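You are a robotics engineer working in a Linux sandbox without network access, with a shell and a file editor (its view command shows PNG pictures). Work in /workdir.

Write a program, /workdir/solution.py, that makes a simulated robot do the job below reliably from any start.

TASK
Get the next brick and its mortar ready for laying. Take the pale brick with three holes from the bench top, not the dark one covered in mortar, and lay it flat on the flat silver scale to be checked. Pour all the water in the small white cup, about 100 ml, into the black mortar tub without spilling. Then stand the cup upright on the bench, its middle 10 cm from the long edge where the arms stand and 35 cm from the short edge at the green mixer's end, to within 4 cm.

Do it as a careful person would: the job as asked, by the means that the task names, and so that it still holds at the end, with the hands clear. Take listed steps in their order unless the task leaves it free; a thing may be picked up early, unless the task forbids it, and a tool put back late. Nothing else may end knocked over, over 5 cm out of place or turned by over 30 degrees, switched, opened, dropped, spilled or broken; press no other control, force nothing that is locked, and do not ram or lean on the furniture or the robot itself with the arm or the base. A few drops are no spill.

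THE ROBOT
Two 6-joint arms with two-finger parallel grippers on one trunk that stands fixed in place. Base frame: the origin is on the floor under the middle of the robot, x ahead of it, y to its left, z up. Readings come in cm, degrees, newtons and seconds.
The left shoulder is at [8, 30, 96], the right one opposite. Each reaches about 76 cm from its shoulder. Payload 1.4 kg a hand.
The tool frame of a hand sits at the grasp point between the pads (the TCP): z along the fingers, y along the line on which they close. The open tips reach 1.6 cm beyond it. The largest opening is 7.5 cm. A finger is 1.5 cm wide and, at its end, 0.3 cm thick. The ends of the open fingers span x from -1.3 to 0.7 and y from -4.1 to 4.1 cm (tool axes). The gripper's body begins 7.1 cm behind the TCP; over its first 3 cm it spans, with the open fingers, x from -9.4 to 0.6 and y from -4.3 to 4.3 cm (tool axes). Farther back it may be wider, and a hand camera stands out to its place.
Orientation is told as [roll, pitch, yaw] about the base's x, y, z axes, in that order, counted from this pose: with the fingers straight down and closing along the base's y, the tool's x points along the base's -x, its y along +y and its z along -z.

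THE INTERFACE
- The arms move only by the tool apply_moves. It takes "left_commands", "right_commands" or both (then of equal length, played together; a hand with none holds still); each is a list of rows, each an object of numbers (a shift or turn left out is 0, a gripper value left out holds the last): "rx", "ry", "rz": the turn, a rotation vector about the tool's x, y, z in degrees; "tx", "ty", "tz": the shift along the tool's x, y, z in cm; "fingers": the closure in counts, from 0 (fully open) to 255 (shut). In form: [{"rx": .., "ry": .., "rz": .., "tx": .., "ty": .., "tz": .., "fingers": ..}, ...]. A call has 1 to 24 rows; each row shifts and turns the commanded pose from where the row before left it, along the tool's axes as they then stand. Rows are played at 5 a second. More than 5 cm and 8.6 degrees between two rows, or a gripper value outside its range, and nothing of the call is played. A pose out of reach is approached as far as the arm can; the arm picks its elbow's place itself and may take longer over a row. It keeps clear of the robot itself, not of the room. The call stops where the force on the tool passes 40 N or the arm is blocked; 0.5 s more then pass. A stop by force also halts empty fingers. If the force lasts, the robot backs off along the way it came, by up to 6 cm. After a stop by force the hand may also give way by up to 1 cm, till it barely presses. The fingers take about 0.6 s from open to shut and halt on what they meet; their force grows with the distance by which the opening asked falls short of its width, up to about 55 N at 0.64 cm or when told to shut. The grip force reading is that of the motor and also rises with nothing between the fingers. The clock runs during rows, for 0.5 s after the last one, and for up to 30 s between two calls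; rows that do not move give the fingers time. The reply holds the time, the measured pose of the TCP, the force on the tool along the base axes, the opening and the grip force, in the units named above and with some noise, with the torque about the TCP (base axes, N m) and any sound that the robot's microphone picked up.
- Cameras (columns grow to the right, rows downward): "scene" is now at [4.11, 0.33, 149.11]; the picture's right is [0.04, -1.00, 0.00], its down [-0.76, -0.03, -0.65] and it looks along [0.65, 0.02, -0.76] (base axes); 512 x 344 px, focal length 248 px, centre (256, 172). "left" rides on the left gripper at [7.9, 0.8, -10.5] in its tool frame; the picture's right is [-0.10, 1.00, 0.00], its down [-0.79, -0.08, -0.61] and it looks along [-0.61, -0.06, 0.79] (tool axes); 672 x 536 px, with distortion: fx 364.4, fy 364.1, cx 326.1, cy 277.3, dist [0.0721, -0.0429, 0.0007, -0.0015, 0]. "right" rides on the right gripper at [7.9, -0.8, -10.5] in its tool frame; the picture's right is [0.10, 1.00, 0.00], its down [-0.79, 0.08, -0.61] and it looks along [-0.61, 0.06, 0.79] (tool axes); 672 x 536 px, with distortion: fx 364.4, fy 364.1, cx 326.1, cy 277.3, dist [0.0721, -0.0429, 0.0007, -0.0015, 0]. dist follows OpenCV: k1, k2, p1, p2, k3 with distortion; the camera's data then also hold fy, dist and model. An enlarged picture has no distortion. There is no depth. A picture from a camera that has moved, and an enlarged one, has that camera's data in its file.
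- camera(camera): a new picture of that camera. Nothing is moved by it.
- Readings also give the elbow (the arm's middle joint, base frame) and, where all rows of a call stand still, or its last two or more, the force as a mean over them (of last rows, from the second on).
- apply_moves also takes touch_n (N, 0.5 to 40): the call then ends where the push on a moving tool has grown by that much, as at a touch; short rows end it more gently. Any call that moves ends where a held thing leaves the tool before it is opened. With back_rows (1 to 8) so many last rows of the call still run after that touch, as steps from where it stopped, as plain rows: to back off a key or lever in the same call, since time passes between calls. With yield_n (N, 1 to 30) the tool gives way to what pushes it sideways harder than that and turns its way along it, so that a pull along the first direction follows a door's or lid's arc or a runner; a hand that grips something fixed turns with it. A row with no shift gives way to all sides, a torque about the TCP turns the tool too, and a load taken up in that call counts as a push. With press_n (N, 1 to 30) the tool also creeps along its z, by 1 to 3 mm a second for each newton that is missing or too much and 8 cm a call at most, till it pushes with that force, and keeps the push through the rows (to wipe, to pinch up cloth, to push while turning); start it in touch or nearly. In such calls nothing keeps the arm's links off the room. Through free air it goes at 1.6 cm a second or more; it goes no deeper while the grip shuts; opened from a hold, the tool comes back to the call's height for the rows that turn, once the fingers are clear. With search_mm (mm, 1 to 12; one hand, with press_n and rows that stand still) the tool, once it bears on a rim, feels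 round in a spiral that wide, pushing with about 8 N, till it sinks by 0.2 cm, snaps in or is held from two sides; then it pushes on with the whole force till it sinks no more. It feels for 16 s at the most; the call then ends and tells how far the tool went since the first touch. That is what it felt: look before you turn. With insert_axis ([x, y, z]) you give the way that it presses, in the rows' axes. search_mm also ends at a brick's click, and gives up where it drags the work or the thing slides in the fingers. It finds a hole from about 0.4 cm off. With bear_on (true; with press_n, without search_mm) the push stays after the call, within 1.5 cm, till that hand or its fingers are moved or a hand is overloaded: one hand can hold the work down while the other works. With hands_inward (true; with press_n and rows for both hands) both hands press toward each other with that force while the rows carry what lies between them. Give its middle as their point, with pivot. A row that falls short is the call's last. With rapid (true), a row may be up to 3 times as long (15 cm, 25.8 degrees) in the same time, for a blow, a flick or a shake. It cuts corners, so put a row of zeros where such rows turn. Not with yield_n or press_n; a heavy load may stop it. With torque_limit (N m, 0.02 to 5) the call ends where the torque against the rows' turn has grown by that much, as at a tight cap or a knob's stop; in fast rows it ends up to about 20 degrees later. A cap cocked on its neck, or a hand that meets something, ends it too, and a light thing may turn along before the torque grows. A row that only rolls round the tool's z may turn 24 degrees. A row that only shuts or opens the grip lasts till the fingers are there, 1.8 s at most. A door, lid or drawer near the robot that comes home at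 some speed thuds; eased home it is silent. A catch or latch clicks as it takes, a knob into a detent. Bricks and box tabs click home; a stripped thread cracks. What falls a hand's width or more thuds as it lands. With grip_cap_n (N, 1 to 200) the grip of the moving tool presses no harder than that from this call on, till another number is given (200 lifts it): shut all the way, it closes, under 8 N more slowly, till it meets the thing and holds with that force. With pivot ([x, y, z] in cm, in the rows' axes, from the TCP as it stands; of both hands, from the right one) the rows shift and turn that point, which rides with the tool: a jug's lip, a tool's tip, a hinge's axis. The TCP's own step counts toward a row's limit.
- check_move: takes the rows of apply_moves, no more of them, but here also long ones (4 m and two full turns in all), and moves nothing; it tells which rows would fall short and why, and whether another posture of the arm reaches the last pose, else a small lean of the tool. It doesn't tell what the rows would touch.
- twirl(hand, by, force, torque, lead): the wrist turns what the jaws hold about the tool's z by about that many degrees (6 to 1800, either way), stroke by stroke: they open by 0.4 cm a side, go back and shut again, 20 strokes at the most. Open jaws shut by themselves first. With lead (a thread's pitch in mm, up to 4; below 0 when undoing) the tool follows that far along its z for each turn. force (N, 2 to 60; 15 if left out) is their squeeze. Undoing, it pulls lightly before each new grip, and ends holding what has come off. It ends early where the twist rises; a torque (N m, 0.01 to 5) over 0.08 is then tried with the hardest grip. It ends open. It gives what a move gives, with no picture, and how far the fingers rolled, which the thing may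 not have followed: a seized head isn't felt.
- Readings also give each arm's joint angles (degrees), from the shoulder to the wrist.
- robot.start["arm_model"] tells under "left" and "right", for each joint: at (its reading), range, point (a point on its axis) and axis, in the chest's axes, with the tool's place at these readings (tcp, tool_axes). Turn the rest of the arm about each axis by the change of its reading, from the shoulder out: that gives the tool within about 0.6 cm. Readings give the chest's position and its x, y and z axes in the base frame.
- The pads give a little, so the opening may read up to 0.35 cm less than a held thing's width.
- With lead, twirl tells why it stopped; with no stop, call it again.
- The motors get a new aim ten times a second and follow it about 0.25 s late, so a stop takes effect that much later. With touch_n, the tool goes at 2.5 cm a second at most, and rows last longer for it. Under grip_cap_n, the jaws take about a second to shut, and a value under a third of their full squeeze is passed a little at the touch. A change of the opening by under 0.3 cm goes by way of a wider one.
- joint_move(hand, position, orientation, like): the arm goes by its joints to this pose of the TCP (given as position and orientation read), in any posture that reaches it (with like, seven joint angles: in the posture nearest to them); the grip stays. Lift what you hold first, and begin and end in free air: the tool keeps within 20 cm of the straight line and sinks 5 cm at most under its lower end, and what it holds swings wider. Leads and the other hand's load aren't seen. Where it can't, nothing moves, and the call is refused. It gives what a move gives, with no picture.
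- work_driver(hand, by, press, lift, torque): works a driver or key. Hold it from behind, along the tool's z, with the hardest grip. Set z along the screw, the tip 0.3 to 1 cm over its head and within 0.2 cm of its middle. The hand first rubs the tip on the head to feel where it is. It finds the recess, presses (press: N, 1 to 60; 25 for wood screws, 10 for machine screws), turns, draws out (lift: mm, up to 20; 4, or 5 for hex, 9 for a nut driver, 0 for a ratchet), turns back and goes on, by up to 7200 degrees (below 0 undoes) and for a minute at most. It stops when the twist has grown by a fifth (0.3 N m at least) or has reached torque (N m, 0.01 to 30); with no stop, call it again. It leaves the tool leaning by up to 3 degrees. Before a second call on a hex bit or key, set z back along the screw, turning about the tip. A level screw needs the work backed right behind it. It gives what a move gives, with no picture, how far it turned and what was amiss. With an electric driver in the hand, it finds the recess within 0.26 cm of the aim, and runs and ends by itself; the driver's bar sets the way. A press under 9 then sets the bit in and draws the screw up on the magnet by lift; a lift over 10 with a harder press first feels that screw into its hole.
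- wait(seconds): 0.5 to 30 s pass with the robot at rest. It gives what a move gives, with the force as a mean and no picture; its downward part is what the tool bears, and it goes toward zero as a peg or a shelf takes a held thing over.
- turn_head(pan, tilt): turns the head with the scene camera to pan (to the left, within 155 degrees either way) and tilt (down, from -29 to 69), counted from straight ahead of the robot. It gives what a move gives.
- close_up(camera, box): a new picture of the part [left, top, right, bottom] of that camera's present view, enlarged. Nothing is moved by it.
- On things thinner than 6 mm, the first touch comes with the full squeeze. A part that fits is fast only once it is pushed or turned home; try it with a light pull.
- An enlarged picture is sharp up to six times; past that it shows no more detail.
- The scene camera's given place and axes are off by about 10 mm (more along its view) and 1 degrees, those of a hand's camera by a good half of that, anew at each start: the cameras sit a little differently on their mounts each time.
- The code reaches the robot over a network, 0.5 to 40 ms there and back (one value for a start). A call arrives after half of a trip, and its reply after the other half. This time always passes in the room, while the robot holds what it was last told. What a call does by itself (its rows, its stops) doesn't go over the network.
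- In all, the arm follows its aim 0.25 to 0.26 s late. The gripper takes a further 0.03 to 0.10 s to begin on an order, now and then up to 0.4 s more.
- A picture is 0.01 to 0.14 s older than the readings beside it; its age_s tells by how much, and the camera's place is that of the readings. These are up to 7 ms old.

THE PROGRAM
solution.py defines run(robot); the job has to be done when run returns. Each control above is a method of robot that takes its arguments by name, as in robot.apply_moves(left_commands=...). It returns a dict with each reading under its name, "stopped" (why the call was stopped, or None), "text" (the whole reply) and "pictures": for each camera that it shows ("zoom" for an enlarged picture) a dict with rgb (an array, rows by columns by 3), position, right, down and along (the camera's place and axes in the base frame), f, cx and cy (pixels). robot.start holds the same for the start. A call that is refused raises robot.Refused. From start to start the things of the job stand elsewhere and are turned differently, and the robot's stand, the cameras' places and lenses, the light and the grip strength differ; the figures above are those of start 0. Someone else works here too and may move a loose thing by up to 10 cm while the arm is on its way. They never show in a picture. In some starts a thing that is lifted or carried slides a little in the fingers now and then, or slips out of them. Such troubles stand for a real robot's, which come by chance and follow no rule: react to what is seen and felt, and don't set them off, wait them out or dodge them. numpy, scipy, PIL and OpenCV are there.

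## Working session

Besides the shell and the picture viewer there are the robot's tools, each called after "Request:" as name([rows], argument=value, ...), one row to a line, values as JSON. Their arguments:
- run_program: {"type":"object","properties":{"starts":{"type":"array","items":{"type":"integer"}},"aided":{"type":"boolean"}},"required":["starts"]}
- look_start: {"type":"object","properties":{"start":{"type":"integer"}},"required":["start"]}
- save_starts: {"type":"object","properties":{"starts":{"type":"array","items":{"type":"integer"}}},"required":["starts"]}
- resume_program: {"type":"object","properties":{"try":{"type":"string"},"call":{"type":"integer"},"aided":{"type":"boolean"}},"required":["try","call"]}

Start 0 reads:
t: 0.0
left_position: [30.69, 30.22, 88.49]
left_orientation: [0.3, -0.3, 0.1]
left_wrist_force: [0.9, 0.2, -0.2]
left_wrist_torque: [0.04, 0.01, -0.01]
left_finger_gap: 7.49
left_grip_force: 0.0
left_joint angles: [-0.3, 7.9, 0.0, 118.2, 53.6, 90.3, -0.2]
left_elbow: [11.72, 30.04, 122.29]
right_position: [30.66, -30.25, 88.45]
right_orientation: [-0.4, -0.3, 0.0]
right_wrist_force: [-0.7, -0.2, -0.5]
right_wrist_torque: [-0.02, -0.07, -0.04]
right_finger_gap: 7.47
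right_grip_force: 0.1
right_joint angles: [-0.2, 7.9, 0.0, 118.3, 53.4, 90.4, -0.2]
right_elbow: [11.76, -30.18, 122.11]
chest position: [0.0, 0.01, 96.0]
chest axes: [[1.0, 0.0, 0.0], [0.0, 1.0, 0.0], [0.0, 0.0, 1.0]]
head pan, tilt: [2.2, 49.6]
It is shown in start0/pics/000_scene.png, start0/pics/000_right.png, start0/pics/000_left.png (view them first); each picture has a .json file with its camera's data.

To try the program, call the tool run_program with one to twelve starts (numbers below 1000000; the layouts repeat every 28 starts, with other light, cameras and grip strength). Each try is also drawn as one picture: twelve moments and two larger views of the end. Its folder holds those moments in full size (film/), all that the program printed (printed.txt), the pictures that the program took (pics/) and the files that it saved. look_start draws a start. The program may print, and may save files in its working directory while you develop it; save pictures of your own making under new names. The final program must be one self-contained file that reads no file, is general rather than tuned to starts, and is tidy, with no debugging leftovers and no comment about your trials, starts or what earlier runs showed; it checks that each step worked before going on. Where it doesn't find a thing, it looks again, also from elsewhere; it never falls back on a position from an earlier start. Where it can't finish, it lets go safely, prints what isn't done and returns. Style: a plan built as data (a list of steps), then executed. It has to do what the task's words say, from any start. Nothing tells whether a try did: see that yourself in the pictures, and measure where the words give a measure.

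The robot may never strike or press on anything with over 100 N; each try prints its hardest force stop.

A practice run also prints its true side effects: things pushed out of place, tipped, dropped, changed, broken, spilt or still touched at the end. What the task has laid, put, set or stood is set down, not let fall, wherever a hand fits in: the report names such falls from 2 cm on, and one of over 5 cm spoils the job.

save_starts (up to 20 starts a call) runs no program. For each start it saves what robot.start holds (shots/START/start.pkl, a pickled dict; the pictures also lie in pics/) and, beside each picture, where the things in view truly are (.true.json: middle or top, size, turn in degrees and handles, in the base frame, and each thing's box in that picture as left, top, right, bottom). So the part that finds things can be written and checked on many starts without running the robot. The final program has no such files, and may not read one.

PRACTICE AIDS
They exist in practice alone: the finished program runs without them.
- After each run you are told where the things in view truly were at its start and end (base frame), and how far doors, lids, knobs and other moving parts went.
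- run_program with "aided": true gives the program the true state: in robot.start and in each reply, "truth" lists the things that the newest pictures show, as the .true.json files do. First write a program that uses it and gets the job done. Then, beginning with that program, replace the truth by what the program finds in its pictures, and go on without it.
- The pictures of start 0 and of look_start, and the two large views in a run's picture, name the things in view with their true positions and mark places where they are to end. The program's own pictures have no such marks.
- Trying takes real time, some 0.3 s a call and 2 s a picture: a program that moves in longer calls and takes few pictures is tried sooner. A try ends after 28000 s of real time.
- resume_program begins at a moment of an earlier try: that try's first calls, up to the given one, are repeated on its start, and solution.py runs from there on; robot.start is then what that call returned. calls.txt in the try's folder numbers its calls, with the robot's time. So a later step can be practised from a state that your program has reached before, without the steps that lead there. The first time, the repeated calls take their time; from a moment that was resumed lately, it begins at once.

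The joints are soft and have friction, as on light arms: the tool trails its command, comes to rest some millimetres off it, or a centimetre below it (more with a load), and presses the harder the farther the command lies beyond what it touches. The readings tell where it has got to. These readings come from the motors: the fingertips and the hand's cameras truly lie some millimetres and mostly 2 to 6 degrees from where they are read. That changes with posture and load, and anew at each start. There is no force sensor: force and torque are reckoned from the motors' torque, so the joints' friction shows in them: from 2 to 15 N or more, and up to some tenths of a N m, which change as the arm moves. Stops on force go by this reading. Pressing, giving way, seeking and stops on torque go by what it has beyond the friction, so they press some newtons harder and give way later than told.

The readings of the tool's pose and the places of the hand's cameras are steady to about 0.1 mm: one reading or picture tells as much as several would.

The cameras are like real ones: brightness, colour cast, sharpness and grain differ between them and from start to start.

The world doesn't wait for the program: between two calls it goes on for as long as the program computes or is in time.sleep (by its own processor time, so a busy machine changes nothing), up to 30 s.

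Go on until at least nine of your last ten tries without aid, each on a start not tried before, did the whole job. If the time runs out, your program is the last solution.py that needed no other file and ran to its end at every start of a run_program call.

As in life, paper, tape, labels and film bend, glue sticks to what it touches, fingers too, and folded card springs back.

```bash
cd /workdir; ls -laR . | head -50; cat start0/pics/*.json; nproc; free -g; python3 -V; pip list 2>/dev/null
```

```text
.:
total 16
drwxr-xr-x  4 agent agent 4096 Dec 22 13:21 .
drwxr-xr-x 22 root  root  4096 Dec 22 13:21 ..
drwxr-xr-x  2 agent agent 4096 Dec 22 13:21 pics
drwxr-xr-x  3 agent agent 4096 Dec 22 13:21 start0

./pics:
total 8
drwxr-xr-x 2 agent agent 4096 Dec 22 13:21 .
drwxr-xr-x 4 agent agent 4096 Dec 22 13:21 ..

./start0:
total 12
drwxr-xr-x 3 agent agent 4096 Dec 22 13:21 .
drwxr-xr-x 4 agent agent 4096 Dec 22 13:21 ..
drwxr-xr-x 2 agent agent 4096 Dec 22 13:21 pics

./start0/pics:
total 1108
drwxr-xr-x 2 agent agent   4096 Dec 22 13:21 .
drwxr-xr-x 3 agent agent   4096 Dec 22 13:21 ..
-rw-r--r-- 1 agent agent    272 Jan  1  1970 000_left.json
-rw-r--r-- 1 agent agent 417791 Jan  1  1970 000_left.png
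-rw-r--r-- 1 agent agent    274 Jan  1  1970 000_right.json
-rw-r--r-- 1 agent agent 398287 Jan  1  1970 000_right.png
-rw-r--r-- 1 agent agent    193 Jan  1  1970 000_scene.json
-rw-r--r-- 1 agent agent 293382 Jan  1  1970 000_scene.png
{"position": [22.65, 31.0, 99.01], "right": [0.0984, 0.9951, 0.0059], "down": [0.7838, -0.0811, 0.6157], "along": [0.6131, -0.056, -0.788], "f": 364.4, "cx": 326.1, "cy": 277.3, "fy": 364.1, "dist": [0.0721, -0.0429, 0.0007, -0.0015, 0], "model": "radial", "age_s": 0.032}{"position": [22.69, -30.85, 98.84], "right": [-0.0956, 0.9954, -0.0079], "down": [0.784, 0.0801, 0.6155], "along": [0.6133, 0.0526, -0.788], "f": 364.4, "cx": 326.1, "cy": 277.3, "fy": 364.1, "dist": [0.0721, -0.0429, 0.0007, -0.0015, 0], "model": "radial", "age_s": 0.023}{"position": [4.11, 0.33, 149.11], "right": [0.0379, -0.9993, 0.0], "down": [-0.7611, -0.0289, -0.6479], "along": [0.6475, 0.0246, -0.7617], "f": 247.7, "cx": 256.0, "cy": 172.0, "age_s": 0.03}2
               total        used        free      shared  buff/cache   available
Mem:               3           0           3           0           0           3
Swap:              0           0           0
Python 3.13.15
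```

View /workdir/start0/pics/000_scene.png

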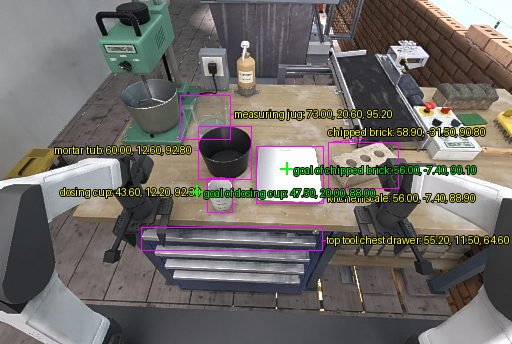

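View /workdir/start0/pics/000_right.png

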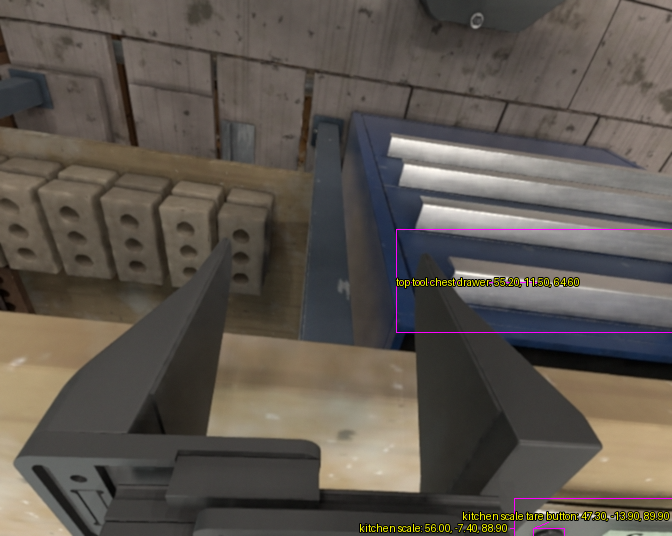

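View /workdir/start0/pics/000_left.png

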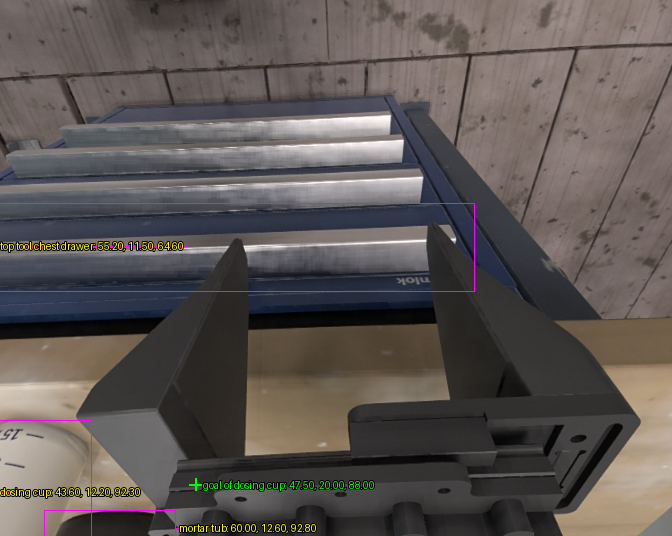

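Request:
save_starts(starts=[0,1,2,3,4,5,6,7,8,9,10,11,12,13])

```text
shots/0: start.pkl, pics/000_scene.true.json, pics/000_right.true.json, pics/000_left.true.json
shots/1: start.pkl, pics/000_scene.true.json, pics/000_right.true.json, pics/000_left.true.json
shots/2: start.pkl, pics/000_scene.true.json, pics/000_right.true.json, pics/000_left.true.json
shots/3: start.pkl, pics/000_scene.true.json, pics/000_right.true.json, pics/000_left.true.json
shots/4: start.pkl, pics/000_scene.true.json, pics/000_right.true.json, pics/000_left.true.json
shots/5: start.pkl, pics/000_scene.true.json, pics/000_right.true.json, pics/000_left.true.json
shots/6: start.pkl, pics/000_scene.true.json, pics/000_right.true.json, pics/000_left.true.json
shots/7: start.pkl, pics/000_scene.true.json, pics/000_right.true.json, pics/000_left.true.json
shots/8: start.pkl, pics/000_scene.true.json, pics/000_right.true.json, pics/000_left.true.json
shots/9: start.pkl, pics/000_scene.true.json, pics/000_right.true.json, pics/000_left.true.json
shots/10: start.pkl, pics/000_scene.true.json, pics/000_right.true.json, pics/000_left.true.json
shots/11: start.pkl, pics/000_scene.true.json, pics/000_right.true.json, pics/000_left.true.json
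shots/12: start.pkl, pics/000_scene.true.json, pics/000_right.true.json, pics/000_left.true.json
shots/13: start.pkl, pics/000_scene.true.json, pics/000_right.true.json, pics/000_left.true.json
```

```bash
cd /workdir; ls -R shots | head -40; cat shots/0/pics/*scene.true.json; python3 -c "
import pickle
d=pickle.load(open('shots/0/start.pkl','rb'))
for k,v in d.items():
    if k!='pictures': print(k, v)
for k,v in d['pictures'].items(): print(k,{a:(b if a!='rgb' else b.shape) for a,b in v.items()})
import cv2, scipy, numpy; print(cv2.__version__, scipy.__version__, numpy.__version__)
"
```

```text
shots:
0
1
10
11
12
13
2
3
4
5
6
7
8
9

shots/0:
pics
start.pkl

shots/0/pics:
000_left.json
000_left.png
000_left.true.json
000_right.json
000_right.png
000_right.true.json
000_scene.json
000_scene.png
000_scene.true.json

shots/1:
pics
start.pkl

shots/1/pics:
000_left.json
000_left.png
000_left.true.json
000_right.json
{"time_s": 0.0, "things": [{"name": "chipped brick", "centre": [58.9, -31.5, 90.8], "size": [19.4, 9.2, 5.7], "yaw": 114.0, "tilt": 0, "foot_top_z": [88.0, 93.7], "box": [328, 142, 398, 188]}, {"name": "kitchen scale", "centre": [56.0, -7.4, 88.9], "size": [20.0, 23.0, 1.8], "yaw": -90.0, "tilt": 0, "foot_top_z": [88.0, 89.8], "box": [256, 146, 323, 203]}, {"name": "dosing cup", "centre": [43.6, 12.2, 92.3], "size": [6.6, 6.4, 8.5], "yaw": -92.0, "tilt": 0, "foot_top_z": [88.0, 96.5], "box": [207, 178, 232, 212]}, {"name": "mortar tub", "centre": [60.0, 12.6, 92.8], "size": [16.4, 16.0, 9.5], "yaw": -90.0, "tilt": 0, "foot_top_z": [88.0, 97.5], "box": [198, 126, 251, 179]}, {"name": "bench front strip", "top": [50.5, -28.0, 88.0], "size": [160.0, 24.0], "yaw": -90.0}, {"name": "kitchen scale tare button", "centre": [47.3, -13.9, 89.9], "handles": [[47.3, -13.9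, 90.1]], "moves": "slides", "axis": [0.0, 0.0, -1.0], "now": -0.0, "shut_open": [0.0, 0.2]}, {"name": "top tool chest drawer", "centre": [55.2, 11.5, 64.6], "handles": [[39.8, 11.5, 71.2]], "moves": "slides", "axis": [-1.0, 0.0, 0.0], "now": 0.0, "shut_open": [0.0, 37.5], "box": [141, 227, 322, 250]}, {"name": "measuring jug", "centre": [73.0, 20.6, 95.2], "size": [17.3, 12.0, 14.5], "yaw": 90.0, "tilt": 0, "foot_top_z": [88.0, 102.5], "handles": [[73.0, 28.6, 96.0]], "box": [180, 95, 230, 139]}]}stopped None
text t: 0.0
left_position: [30.69, 30.22, 88.49]
left_orientation: [0.3, -0.3, 0.1]
left_wrist_force: [0.9, 0.2, -0.2]
left_wrist_torque: [0.04, 0.01, -0.01]
left_finger_gap: 7.49
left_grip_force: 0.0
left_joint angles: [-0.3, 7.9, 0.0, 118.2, 53.6, 90.3, -0.2]
left_elbow: [11.72, 30.04, 122.29]
right_position: [30.66, -30.25, 88.45]
right_orientation: [-0.4, -0.3, 0.0]
right_wrist_force: [-0.7, -0.2, -0.5]
right_wrist_torque: [-0.02, -0.07, -0.04]
right_finger_gap: 7.47
right_grip_force: 0.1
right_joint angles: [-0.2, 7.9, 0.0, 118.3, 53.4, 90.4, -0.2]
right_elbow: [11.76, -30.18, 122.11]
chest position: [0.0, 0.01, 96.0]
chest axes: [[1.0, 0.0, 0.0], [0.0, 1.0, 0.0], [0.0, 0.0, 1.0]]
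head pan, tilt: [2.2, 49.6]
t 0.0
left_position [30.69, 30.22, 88.49]
left_orientation [0.3, -0.3, 0.1]
left_wrist_force [0.9, 0.2, -0.2]
left_wrist_torque [0.04, 0.01, -0.01]
left_finger_gap 7.49
left_grip_force 0.0
left_joint angles [-0.3, 7.9, 0.0, 118.2, 53.6, 90.3, -0.2]
left_elbow [11.72, 30.04, 122.29]
right_position [30.66, -30.25, 88.45]
right_orientation [-0.4, -0.3, 0.0]
right_wrist_force [-0.7, -0.2, -0.5]
right_wrist_torque [-0.02, -0.07, -0.04]
right_finger_gap 7.47
right_grip_force 0.1
right_joint angles [-0.2, 7.9, 0.0, 118.3, 53.4, 90.4, -0.2]
right_elbow [11.76, -30.18, 122.11]
chest position [0.0, 0.01, 96.0]
chest axes [[1.0, 0.0, 0.0], [0.0, 1.0, 0.0], [0.0, 0.0, 1.0]]
head pan, tilt [2.2, 49.6]
arm_model {'left': {'at': [-0.27, 7.86, 0.0, 118.23, 53.61, 90.3, -0.22], 'range': [[-148.0, 173.0], [-88.0, 118.0], [0.0, 0.0], [2.0, 175.0], [-88.0, 88.0], [2.0, 178.0], [-118.0, 118.0]], 'point': [[6.0, 30.0, -4.09], [8.0, 30.01, 0.0], [8.0, 30.01, 0.0], [11.61, 30.02, 26.15], [34.94, 30.14, 16.57], [38.93, 30.16, 9.19], [35.0, 30.16, 5.64]], 'axis': [[0.0, 0.0, -1.0], [-0.0048, 1.0, 0.0], [0.0, 0.0, 0.0], [-0.0048, 1.0, 0.0], [-0.0048, 1.0, 0.0], [1.0, 0.0048, 0.0053], [-0.0053, -0.0053, 1.0]], 'slides': [False, False, False, False, False, False, False], 'tcp': [30.67, 30.22, -7.48], 'tool_axes': [[-1.0, -0.001, -0.0053], [-0.001, 1.0, 0.0053], [0.0053, 0.0053, -1.0]]}, 'right': {'at': [-0.21, 7.92, 0.0, 118.32, 53.45, 90.44, -0.2], 'range': [[-148.0, 173.0], [-88.0, 118.0], [0.0, 0.0], [2.0, 175.0], [-88.0, 88.0], [2.0, 178.0], [-118.0, 118.0]], 'point': [[6.0, -30.0, -4.09], [8.0, -30.0, 0.0], [8.0, -30.0, 0.0], [11.64, -30.02, 26.15], [34.94, -30.1, 16.5], [38.93, -30.12, 9.12], [35.0, -30.13, 5.57]], 'axis': [[0.0, 0.0, 1.0], [0.0037, 1.0, 0.0], [0.0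, 0.0, 0.0], [0.0037, 1.0, 0.0], [0.0037, 1.0, 0.0], [-1.0, 0.0037, -0.0054], [0.0054, -0.0078, -1.0]], 'slides': [False, False, False, False, False, False, False], 'tcp': [30.67, -30.23, -7.55], 'tool_axes': [[-1.0, 0.0002, -0.0054], [0.0002, 1.0, -0.0078], [0.0054, -0.0078, -1.0]]}}
scene {'position': array([  4.11,   0.33, 149.11]), 'right': array([ 0.0379, -0.9993,  0.    ]), 'down': array([-0.7611, -0.0289, -0.6479]), 'along': array([ 0.6475,  0.0246, -0.7617]), 'f': 247.7, 'cx': 256.0, 'cy': 172.0, 'age_s': 0.03, 'rgb': (344, 512, 3)}
right {'position': array([ 22.69, -30.85,  98.84]), 'right': array([-0.0956,  0.9954, -0.0079]), 'down': array([0.784 , 0.0801, 0.6155]), 'along': array([ 0.6133,  0.0526, -0.788 ]), 'f': 364.4, 'cx': 326.1, 'cy': 277.3, 'fy': 364.1, 'dist': array([ 0.0721, -0.0429,  0.0007, -0.0015,  0.    ]), 'model': 'radial', 'age_s': 0.023, 'rgb': (536, 672, 3)}
left {'position': array([22.65, 31.  , 99.01]), 'right': array([0.0984, 0.9951, 0.0059]), 'down': array([ 0.7838, -0.0811,  0.6157]), 'along': array([ 0.6131, -0.056 , -0.788 ]), 'f': 364.4, 'cx': 326.1, 'cy': 277.3, 'fy': 364.1, 'dist': array([ 0.0721, -0.0429,  0.0007, -0.0015,  0.    ]), 'model': 'radial', 'age_s': 0.032, 'rgb': (536, 672, 3)}
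4.12.0 1.16.1 2.3.5
```

```bash
cd /workdir; cat > show_truth.py <<'E'
import json,pickle,sys,glob,os
for s in sorted(int(x) for x in os.listdir('shots')):
    t=json.load(open(f'shots/{s}/pics/000_scene.true.json'))['things']
    d=pickle.load(open(f'shots/{s}/start.pkl','rb'))
    print(s,d['head pan, tilt'],d['pictures']['scene']['position'],d['pictures']['scene']['f'],d['left_position'],d['chest position'], d['pictures']['left']['f'])
    for x in t:
        if 'button' in x['name'] or 'drawer' in x['name']: continue
        print('   ',x['name'],x.get('centre',x.get('top')),x.get('size'),x.get('yaw'),x.get('tilt'))
E
python3 show_truth.py
python3 -c "
from PIL import Image
ims=[Image.open(f'shots/{s}/pics/000_scene.png') for s in range(12)]
W=Image.new('RGB',(512*3,344*4))
for i,im in enumerate(ims): W.paste(im,(512*(i%3),344*(i//3)))
W.save('/tmp/m.png')
Image.open('shots/0/pics/000_scene.png').resize((1536,1032),Image.LANCZOS).save('/tmp/s0.png')
"
```

```text
0 [2.2, 49.6] [  4.11   0.33 149.11] 247.7 [30.69, 30.22, 88.49] [0.0, 0.01, 96.0] 364.4
    chipped brick [58.9, -31.5, 90.8] [19.4, 9.2, 5.7] 114.0 0
    kitchen scale [56.0, -7.4, 88.9] [20.0, 23.0, 1.8] -90.0 0
    dosing cup [43.6, 12.2, 92.3] [6.6, 6.4, 8.5] -92.0 0
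    mortar tub [60.0, 12.6, 92.8] [16.4, 16.0, 9.5] -90.0 0
    bench front strip [50.5, -28.0, 88.0] [160.0, 24.0] -90.0 None
    measuring jug [73.0, 20.6, 95.2] [17.3, 12.0, 14.5] 90.0 0
1 [0.8, 44.2] [4.6800e+00 1.2000e-01 1.4996e+02] 234.9 [30.28, 30.0, 89.08] [-0.01, -0.01, 96.0] 364.4
    chipped brick [48.1, -49.0, 90.8] [19.4, 9.2, 5.7] 99.0 0
    kitchen scale [51.0, -18.2, 88.9] [20.0, 23.0, 1.8] -90.0 0
    dosing cup [36.6, 9.1, 92.3] [6.6, 6.4, 8.5] 44.0 0
    mortar tub [55.0, 1.8, 92.8] [16.4, 16.0, 9.5] -90.0 0
    bench front strip [45.5, -28.0, 88.0] [160.0, 24.0] -90.0 None
    gauging trowel [43.0, -80.5, 90.8] [28.0, 7.2, 5.3] -90.0 11
    belt direction switch [71.7, -60.6, 94.4] None None None
    belt speed switch [71.7, -67.2, 94.4] None None None
    measuring jug [68.0, 9.8, 95.2] [17.3, 12.0, 14.5] 90.0 0
2 [-3.4, 47.8] [  4.3   -0.53 149.4 ] 235.8 [30.54, 29.85, 88.51] [-0.01, -0.0, 96.01] 364.4
    chipped brick [46.2, -54.2, 90.8] [19.4, 9.2, 5.7] 72.0 0
    kitchen scale [56.0, -30.4, 88.9] [20.0, 23.0, 1.8] -90.0 0
    dosing cup [42.5, -9.5, 92.3] [6.6, 6.4, 8.5] -38.0 0
    mortar tub [60.0, -10.4, 92.8] [16.4, 16.0, 9.5] -90.0 0
    bench front strip [50.5, -33.0, 88.0] [160.0, 24.0] -90.0 None
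    gauging trowel [48.0, -85.5, 90.8] [28.0, 7.2, 5.3] -90.0 11
3 [2.9, 41.9] [  4.88   0.48 150.34] 252.2 [30.31, 30.01, 89.11] [0.02, 0.0, 96.0] 364.4
    chipped brick [52.4, -35.2, 90.8] [19.4, 9.2, 5.7] 49.0 0
    kitchen scale [56.0, -13.6, 88.9] [20.0, 23.0, 1.8] -90.0 0
    dosing cup [40.4, 8.4, 92.3] [6.6, 6.4, 8.5] -89.0 0
    mortar tub [60.0, 6.4, 92.8] [16.4, 16.0, 9.5] -90.0 0
    bench front strip [50.5, -33.0, 88.0] [160.0, 24.0] -90.0 None
    gauging trowel [48.0, -85.5, 90.8] [28.0, 7.2, 5.3] -90.0 11
4 [4.9, 50.3] [  4.     0.73 149.01] 231.1 [30.58, 30.01, 88.48] [0.0, -0.0, 96.0] 364.4
    chipped brick [56.0, -41.0, 90.8] [19.4, 9.2, 5.7] 123.0 0
    kitchen scale [56.0, -15.2, 88.9] [20.0, 23.0, 1.8] -90.0 0
    dosing cup [45.5, 12.7, 92.3] [6.6, 6.4, 8.5] 94.0 0
    mortar tub [60.0, 4.8, 92.8] [16.4, 16.0, 9.5] -90.0 0
    bench front strip [50.5, -28.0, 88.0] [160.0, 24.0] -90.0 None
    gauging trowel [48.0, -80.5, 90.8] [28.0, 7.2, 5.3] -90.0 11
5 [6.1, 57.8] [  3.07   0.82 147.94] 235.3 [30.77, 29.78, 88.46] [-0.0, 0.0, 96.0] 364.4
    chipped brick [45.7, -30.3, 90.8] [19.4, 9.2, 5.7] -87.0 0
    kitchen scale [46.9, -8.6, 88.9] [20.0, 23.0, 1.8] 87.0 0
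    dosing cup [41.1, 8.0, 92.3] [6.6, 6.4, 8.5] 88.0 0
    mortar tub [55.0, 11.5, 92.8] [16.4, 16.0, 9.5] -90.0 0
    bench front strip [45.5, -28.0, 88.0] [160.0, 24.0] -90.0 None
    measuring jug [68.0, 19.5, 95.2] [17.3, 12.0, 14.5] 90.0 0
6 [-0.7, 48.7] [ 4.2100e+00 -1.1000e-01  1.4926e+02] 207.5 [30.5, 29.92, 88.51] [0.0, 0.01, 96.0] 364.4
    chipped brick [51.4, -32.0, 90.8] [19.4, 9.2, 5.7] 165.0 0
    kitchen scale [56.0, -5.5, 88.9] [20.0, 23.0, 1.8] -90.0 0
    dosing cup [46.0, 19.1, 92.3] [6.6, 6.4, 8.5] -132.0 0
    mortar tub [60.0, 14.5, 92.8] [16.4, 16.0, 9.5] -90.0 0
    bench front strip [50.5, -8.0, 88.0] [160.0, 24.0] -90.0 None
    gauging trowel [48.0, -60.5, 90.8] [28.0, 7.2, 5.3] -90.0 11
    measuring jug [73.0, 22.6, 95.2] [17.3, 12.0, 14.5] 90.0 0
7 [0.7, 49.8] [4.0900e+00 1.0000e-01 1.4908e+02] 252.0 [30.6, 29.98, 88.61] [-0.0, 0.0, 96.01] 364.4
    chipped brick [56.5, -50.3, 90.8] [19.4, 9.2, 5.7] 82.0 0
    kitchen scale [56.0, -20.1, 88.9] [20.0, 23.0, 1.8] -90.0 0
    dosing cup [41.2, 1.3, 92.3] [6.6, 6.4, 8.5] 94.0 0
    mortar tub [56.2, 1.2, 92.8] [16.4, 16.0, 9.5] -99.0 0
    bench front strip [50.5, -28.0, 88.0] [160.0, 24.0] -90.0 None
    gauging trowel [48.0, -80.5, 90.8] [28.0, 7.2, 5.3] -90.0 11
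8 [-13.6, 54.1] [  3.36  -1.93 148.45] 262.1 [30.61, 30.12, 88.55] [-0.0, 0.01, 95.99] 364.4
    chipped brick [47.2, -46.7, 90.8] [19.4, 9.2, 5.7] -106.0 0
    kitchen scale [56.0, -18.9, 88.9] [20.0, 23.0, 1.8] -90.0 0
    dosing cup [46.6, 0.2, 92.3] [6.6, 6.4, 8.5] -74.0 0
    mortar tub [60.0, 1.1, 92.8] [16.4, 16.0, 9.5] -90.0 0
    bench front strip [50.5, -23.0, 88.0] [160.0, 24.0] -90.0 None
    gauging trowel [48.0, -75.5, 90.8] [28.0, 7.2, 5.3] -90.0 11
9 [-3.6, 52.8] [  3.73  -0.52 148.64] 212.5 [30.66, 29.99, 88.49] [-0.01, 0.01, 96.0] 364.4
    chipped brick [58.0, -41.6, 90.8] [19.4, 9.2, 5.7] 52.0 0
    kitchen scale [50.3, -15.1, 88.9] [20.0, 23.0, 1.8] 76.0 0
    dosing cup [43.2, 11.3, 92.3] [6.6, 6.4, 8.5] -159.0 0
    mortar tub [60.0, 7.0, 92.8] [16.4, 16.0, 9.5] -90.0 0
    bench front strip [50.5, -18.0, 88.0] [160.0, 24.0] -90.0 None
    gauging trowel [48.0, -70.5, 90.8] [28.0, 7.2, 5.3] -90.0 11
    wire brush [66.5, -76.0, 90.0] [26.6, 3.0, 4.0] -90.0 0
10 [1.3, 55.8] [  3.37   0.18 148.2 ] 205.3 [30.35, 30.02, 88.83] [-0.02, 0.01, 96.01] 364.4
    chipped brick [46.0, -33.4, 90.8] [19.4, 9.2, 5.7] -160.0 0
    kitchen scale [54.3, -12.0, 88.9] [20.0, 23.0, 1.8] -90.0 0
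    dosing cup [40.6, 5.8, 92.3] [6.6, 6.4, 8.5] -160.0 0
    mortar tub [58.3, 8.0, 92.8] [16.4, 16.0, 9.5] -90.0 0
    bench front strip [45.5, -28.0, 88.0] [160.0, 24.0] -90.0 None
    gauging trowel [43.0, -80.5, 90.8] [28.0, 7.2, 5.3] -90.0 11
    measuring jug [71.3, 16.0, 95.2] [17.3, 12.0, 14.5] 90.0 0
11 [-4.3, 46.4] [  4.42  -0.68 149.61] 258.8 [30.61, 30.01, 103.33] [-0.0, 0.01, 95.98] 364.4
    chipped brick [48.0, -31.4, 90.8] [19.4, 9.2, 5.7] 23.0 0
    kitchen scale [56.0, -10.3, 88.9] [20.0, 23.0, 1.8] -90.0 0
    dosing cup [43.8, 9.9, 92.3] [6.6, 6.4, 8.5] 47.0 0
    mortar tub [60.0, 9.7, 92.8] [16.4, 16.0, 9.5] -90.0 0
    bench front strip [50.5, -8.0, 88.0] [160.0, 24.0] -90.0 None
    gauging trowel [48.0, -60.5, 90.8] [28.0, 7.2, 5.3] -90.0 11
12 [-9.3, 47.9] [  4.19  -1.45 149.39] 239.2 [30.81, 30.08, 88.55] [0.01, -0.0, 96.0] 364.4
    chipped brick [52.1, -33.2, 90.8] [19.4, 9.2, 5.7] -91.0 0
    kitchen scale [56.0, -11.7, 88.9] [20.0, 23.0, 1.8] -90.0 0
    dosing cup [43.6, 20.5, 92.3] [6.6, 6.4, 8.5] 97.0 0
    mortar tub [60.0, 8.3, 92.8] [16.4, 16.0, 9.5] -90.0 0
    bench front strip [50.5, -23.0, 88.0] [160.0, 24.0] -90.0 None
    gauging trowel [48.0, -75.5, 90.8] [28.0, 7.2, 5.3] -90.0 11
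13 [-4.1, 57.1] [  3.18  -0.56 148.03] 233.0 [30.62, 30.18, 88.55] [0.02, 0.0, 95.99] 364.4
    chipped brick [51.6, -47.1, 90.8] [19.4, 9.2, 5.7] 3.0 0
    kitchen scale [56.0, -23.5, 88.9] [20.0, 23.0, 1.8] -90.0 0
    dosing cup [44.5, -3.9, 92.3] [6.6, 6.4, 8.5] 52.0 0
    mortar tub [60.0, -3.5, 92.8] [16.4, 16.0, 9.5] -90.0 0
    bench front strip [50.5, -33.0, 88.0] [160.0, 24.0] -90.0 None
    gauging trowel [48.0, -85.5, 90.8] [28.0, 7.2, 5.3] -90.0 11
```

View /tmp/m.png

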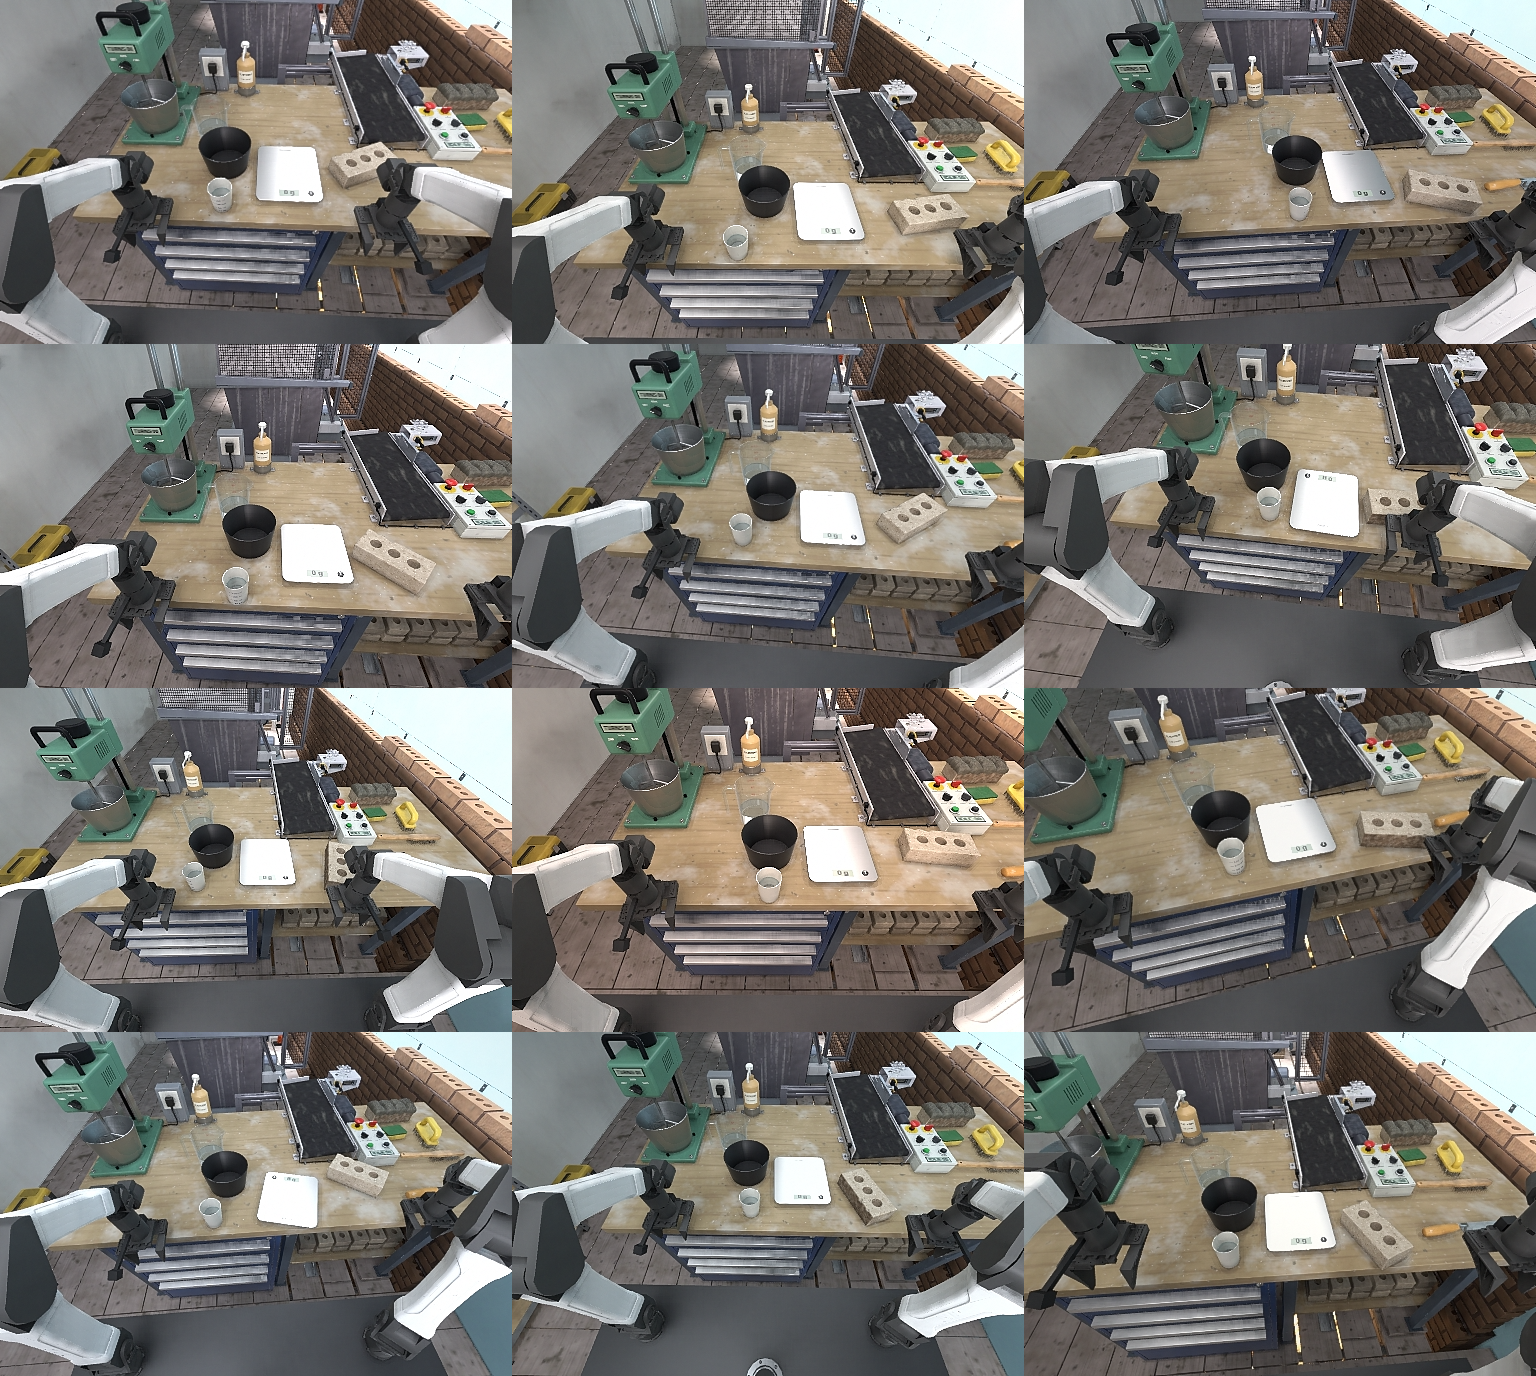

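View /tmp/s0.png

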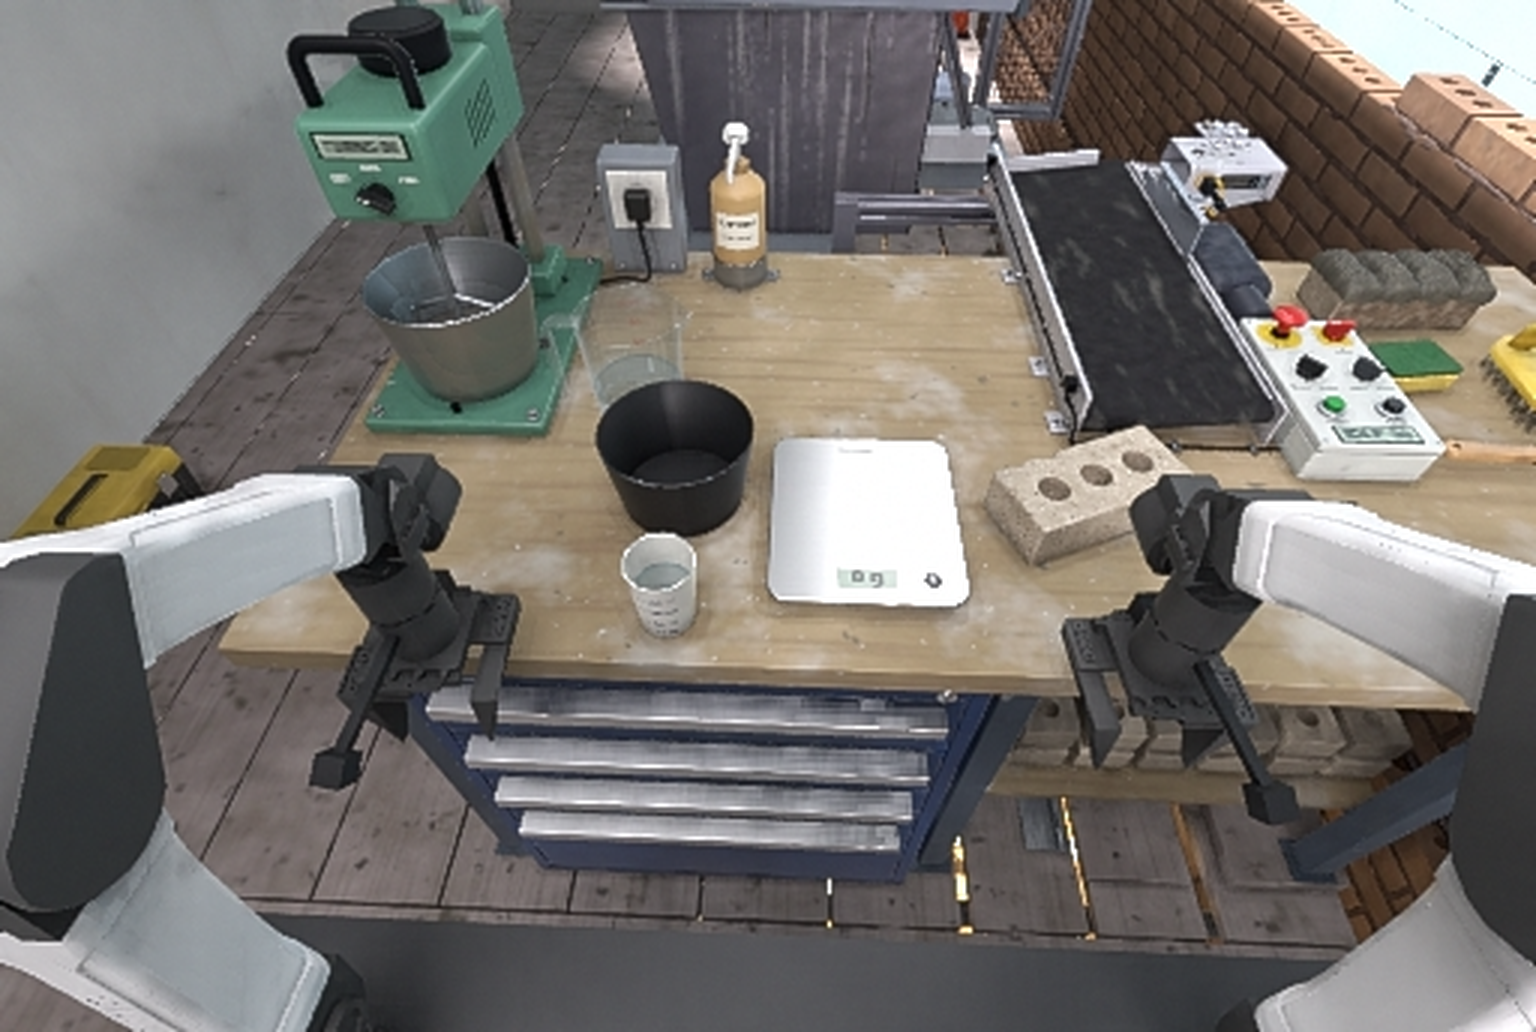

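```bash
cd /workdir; cat > solution.py <<'E'
import numpy as np, pickle, os, time
def run(robot):
    print(os.getcwd(), [m for m in dir(robot) if not m.startswith('_')])
    for box in ([320,130,410,190],[185,168,257,216],[180,120,276,184],[240,140,340,207],[340,170,470,280]):
        r=robot.close_up(camera='scene',box=box)
        z=r['pictures']['zoom']
        print({k:(v if k!='rgb' else v.shape) for k,v in z.items()}, r.get('t'))
    print(r['text']); print(r.keys())
    r=robot.apply_moves(left_commands=[{'tz':-3}]*6,right_commands=[{'tz':-3}]*6)
    print(r['text']); print(r.keys(), r['pictures'].keys()); print(r.get('truth'))
    for i in range(3):
        r=robot.apply_moves(left_commands=[{'tz':0}]*2,right_commands=[{'tz':0}]*2)
        print(r['t'],r['left_position'],r['left_orientation'],r['right_position'],r['right_orientation'],r['left_wrist_force'])
    for i in range(6):
        r=robot.apply_moves(left_commands=[{'tz':0.2}],right_commands=[{'ty':0.2}])
        print(r['t'],r['left_position'],r['left_orientation'],r['right_position'],r['right_orientation'],r['left_wrist_force'],r['right_wrist_force'])
    r=robot.check_move(left_commands=[{'ry':-50},{'tz':60}])
    print(r)
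    r=robot.joint_move(hand='right',position=[40,-10,118],orientation=[0,-40,80])
    print(r['text'])
    r=robot.turn_head(pan=-10,tilt=40)
    print(r['text'], r['pictures'].keys())
    r=robot.close_up(camera='scene',box=[170,90,410,250])
    r=robot.camera(camera='right')
    print(r['text'])
    r=robot.wait(seconds=0.5)
    print(r['text'])
E
```

```text
(no output)
```

Request:
run_program(starts=[0], aided=true)

```text
start 0: the program crashed; ended at 9 s after 17 calls; force stops 0; side effects: none; picture: runs/002_start0/film.png
truly, at the start (base frame, cm): chipped brick middle [58.9, -31.5, 90.8], turned 114.0 degrees; kitchen scale middle [56.0, -7.4, 88.9], turned -90.0 degrees; dosing cup middle [43.6, 12.2, 92.3], turned -92.0 degrees; mortar tub middle [60.0, 12.6, 92.8], turned -90.0 degrees; bench front strip top [50.5, -28.0, 88.0], turned -90.0 degrees; kitchen scale tare button middle [47.3, -13.9, 89.9], slid to -0.0 (shut 0.0, open 0.2); top tool chest drawer middle [55.2, 11.5, 64.6], slid to 0.0 (shut 0.0, open 37.5); measuring jug middle [73.0, 20.6, 95.2], turned 90.0 degrees
truly, at the end (base frame, cm): chipped brick middle [58.9, -31.5, 90.8], turned 114.0 degrees; kitchen scale middle [56.0, -7.4, 88.9], turned -90.0 degrees; dosing cup middle [43.6, 12.2, 92.3], turned -92.0 degrees; mortar tub middle [60.0, 12.6, 92.8], turned -90.0 degrees; bench front strip top [50.5, -28.0, 88.0], turned -90.0 degrees; measuring jug middle [73.0, 20.6, 95.2], turned 90.0 degrees; mixer switch middle [71.6, 41.0, 115.7], turned to -60.0 degrees (shut -60.0, open 60.0)
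truly, parts that move: kitchen scale tare button slides from 0 (shut) to 2 (open) mm: -0 at the start, -0 to -0 on the way, -0 at the end; top tool chest drawer slides from 0 (shut) to 375 (open) mm: 0 at the start, 0 to 0 on the way, 0 at the end; mixer switch turns from -60 (shut) to 60 (open) degrees: -60 at the start, -60 to -60 on the way, -60 at the end
[0.3, -0.4, 0.0] [30.48, -29.45, 103.46] [-0.4, -0.6, 0.1] [1.5, 1.0, 1.3] [-3.1, 0.2, -2.4]
8.2 [30.61, 30.18, 102.61] [0.3, -0.4, 0.1] [30.48, -29.21, 103.47] [-0.4, -0.6, 0.1] [1.2, 0.0, 2.2] [-3.2, -0.8, -2.0]
8.9 [30.59, 30.16, 102.34] [0.3, -0.3, 0.0] [30.5, -29.07, 103.48] [-0.4, -0.6, 0.1] [4.4, 1.3, 3.6] [-2.7, -1.5, -2.6]
{'stopped': None, 'text': 'left hand would fall short: row 2 (row 2: the arm is stretched; short by 3.6 cm and 0.0 degrees; no clear posture reaches the last pose from here)', 'left hand would fall short': 'row 2 (row 2: the arm is stretched; short by 3.6 cm and 0.0 degrees; no clear posture reaches the last pose from here)', 'truth': [{'name': 'chipped brick', 'centre': [58.9, -31.5, 90.8], 'size': [19.4, 9.2, 5.7], 'yaw': 114.0, 'tilt': 0, 'foot_top_z': [88.0, 93.7]}, {'name': 'kitchen scale', 'centre': [56.0, -7.4, 88.9], 'size': [20.0, 23.0, 1.8], 'yaw': -90.0, 'tilt': 0, 'foot_top_z': [88.0, 89.8]}, {'name': 'dosing cup', 'centre': [43.6, 12.2, 92.3], 'size': [6.6, 6.4, 8.5], 'yaw': -92.0, 'tilt': 0, 'foot_top_z': [88.0, 96.5]}, {'name': 'mortar tub', 'centre': [60.0, 12.6, 92.8], 'size': [16.4, 16.0, 9.5], 'yaw': -90.0, 'tilt': 0, 'foot_top_z': [88.0, 97.5]}, {'name': 'bench front strip', 'top': [50.5, -28.0, 88.0], 'size': [160.0, 24.0], 'yaw': -90.0}, {'name': 'kitchen scale tare button', 'centre': [47.3, -13.9, 89.9], 'handles': [[47.3, -13.9, 90.1]], 'moves': 'slides', 'axis':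 [0.0, 0.0, -1.0], 'now': -0.0, 'shut_open': [0.0, 0.2]}, {'name': 'measuring jug', 'centre': [73.0, 20.6, 95.2], 'size': [17.3, 12.0, 14.5], 'yaw': 90.0, 'tilt': 0, 'foot_top_z': [88.0, 102.5], 'handles': [[73.0, 28.6, 96.0]]}, {'name': 'mixer switch', 'centre': [71.6, 41.0, 115.7], 'handles': [[71.1, 41.0, 115.7]], 'moves': 'turns', 'axis': [1.0, 0.0, 0.0], 'pivot': [72.5, 41.0, 115.7], 'now': -60.0, 'shut_open': [-60.0, 60.0]}], 'pictures': {}}
Traceback (most recent call last):
  File "solution.py", line 19, in run
    r=robot.joint_move(hand='right',position=[40,-10,118],orientation=[0,-40,80])
Refused: it found no way there; nothing moved
```

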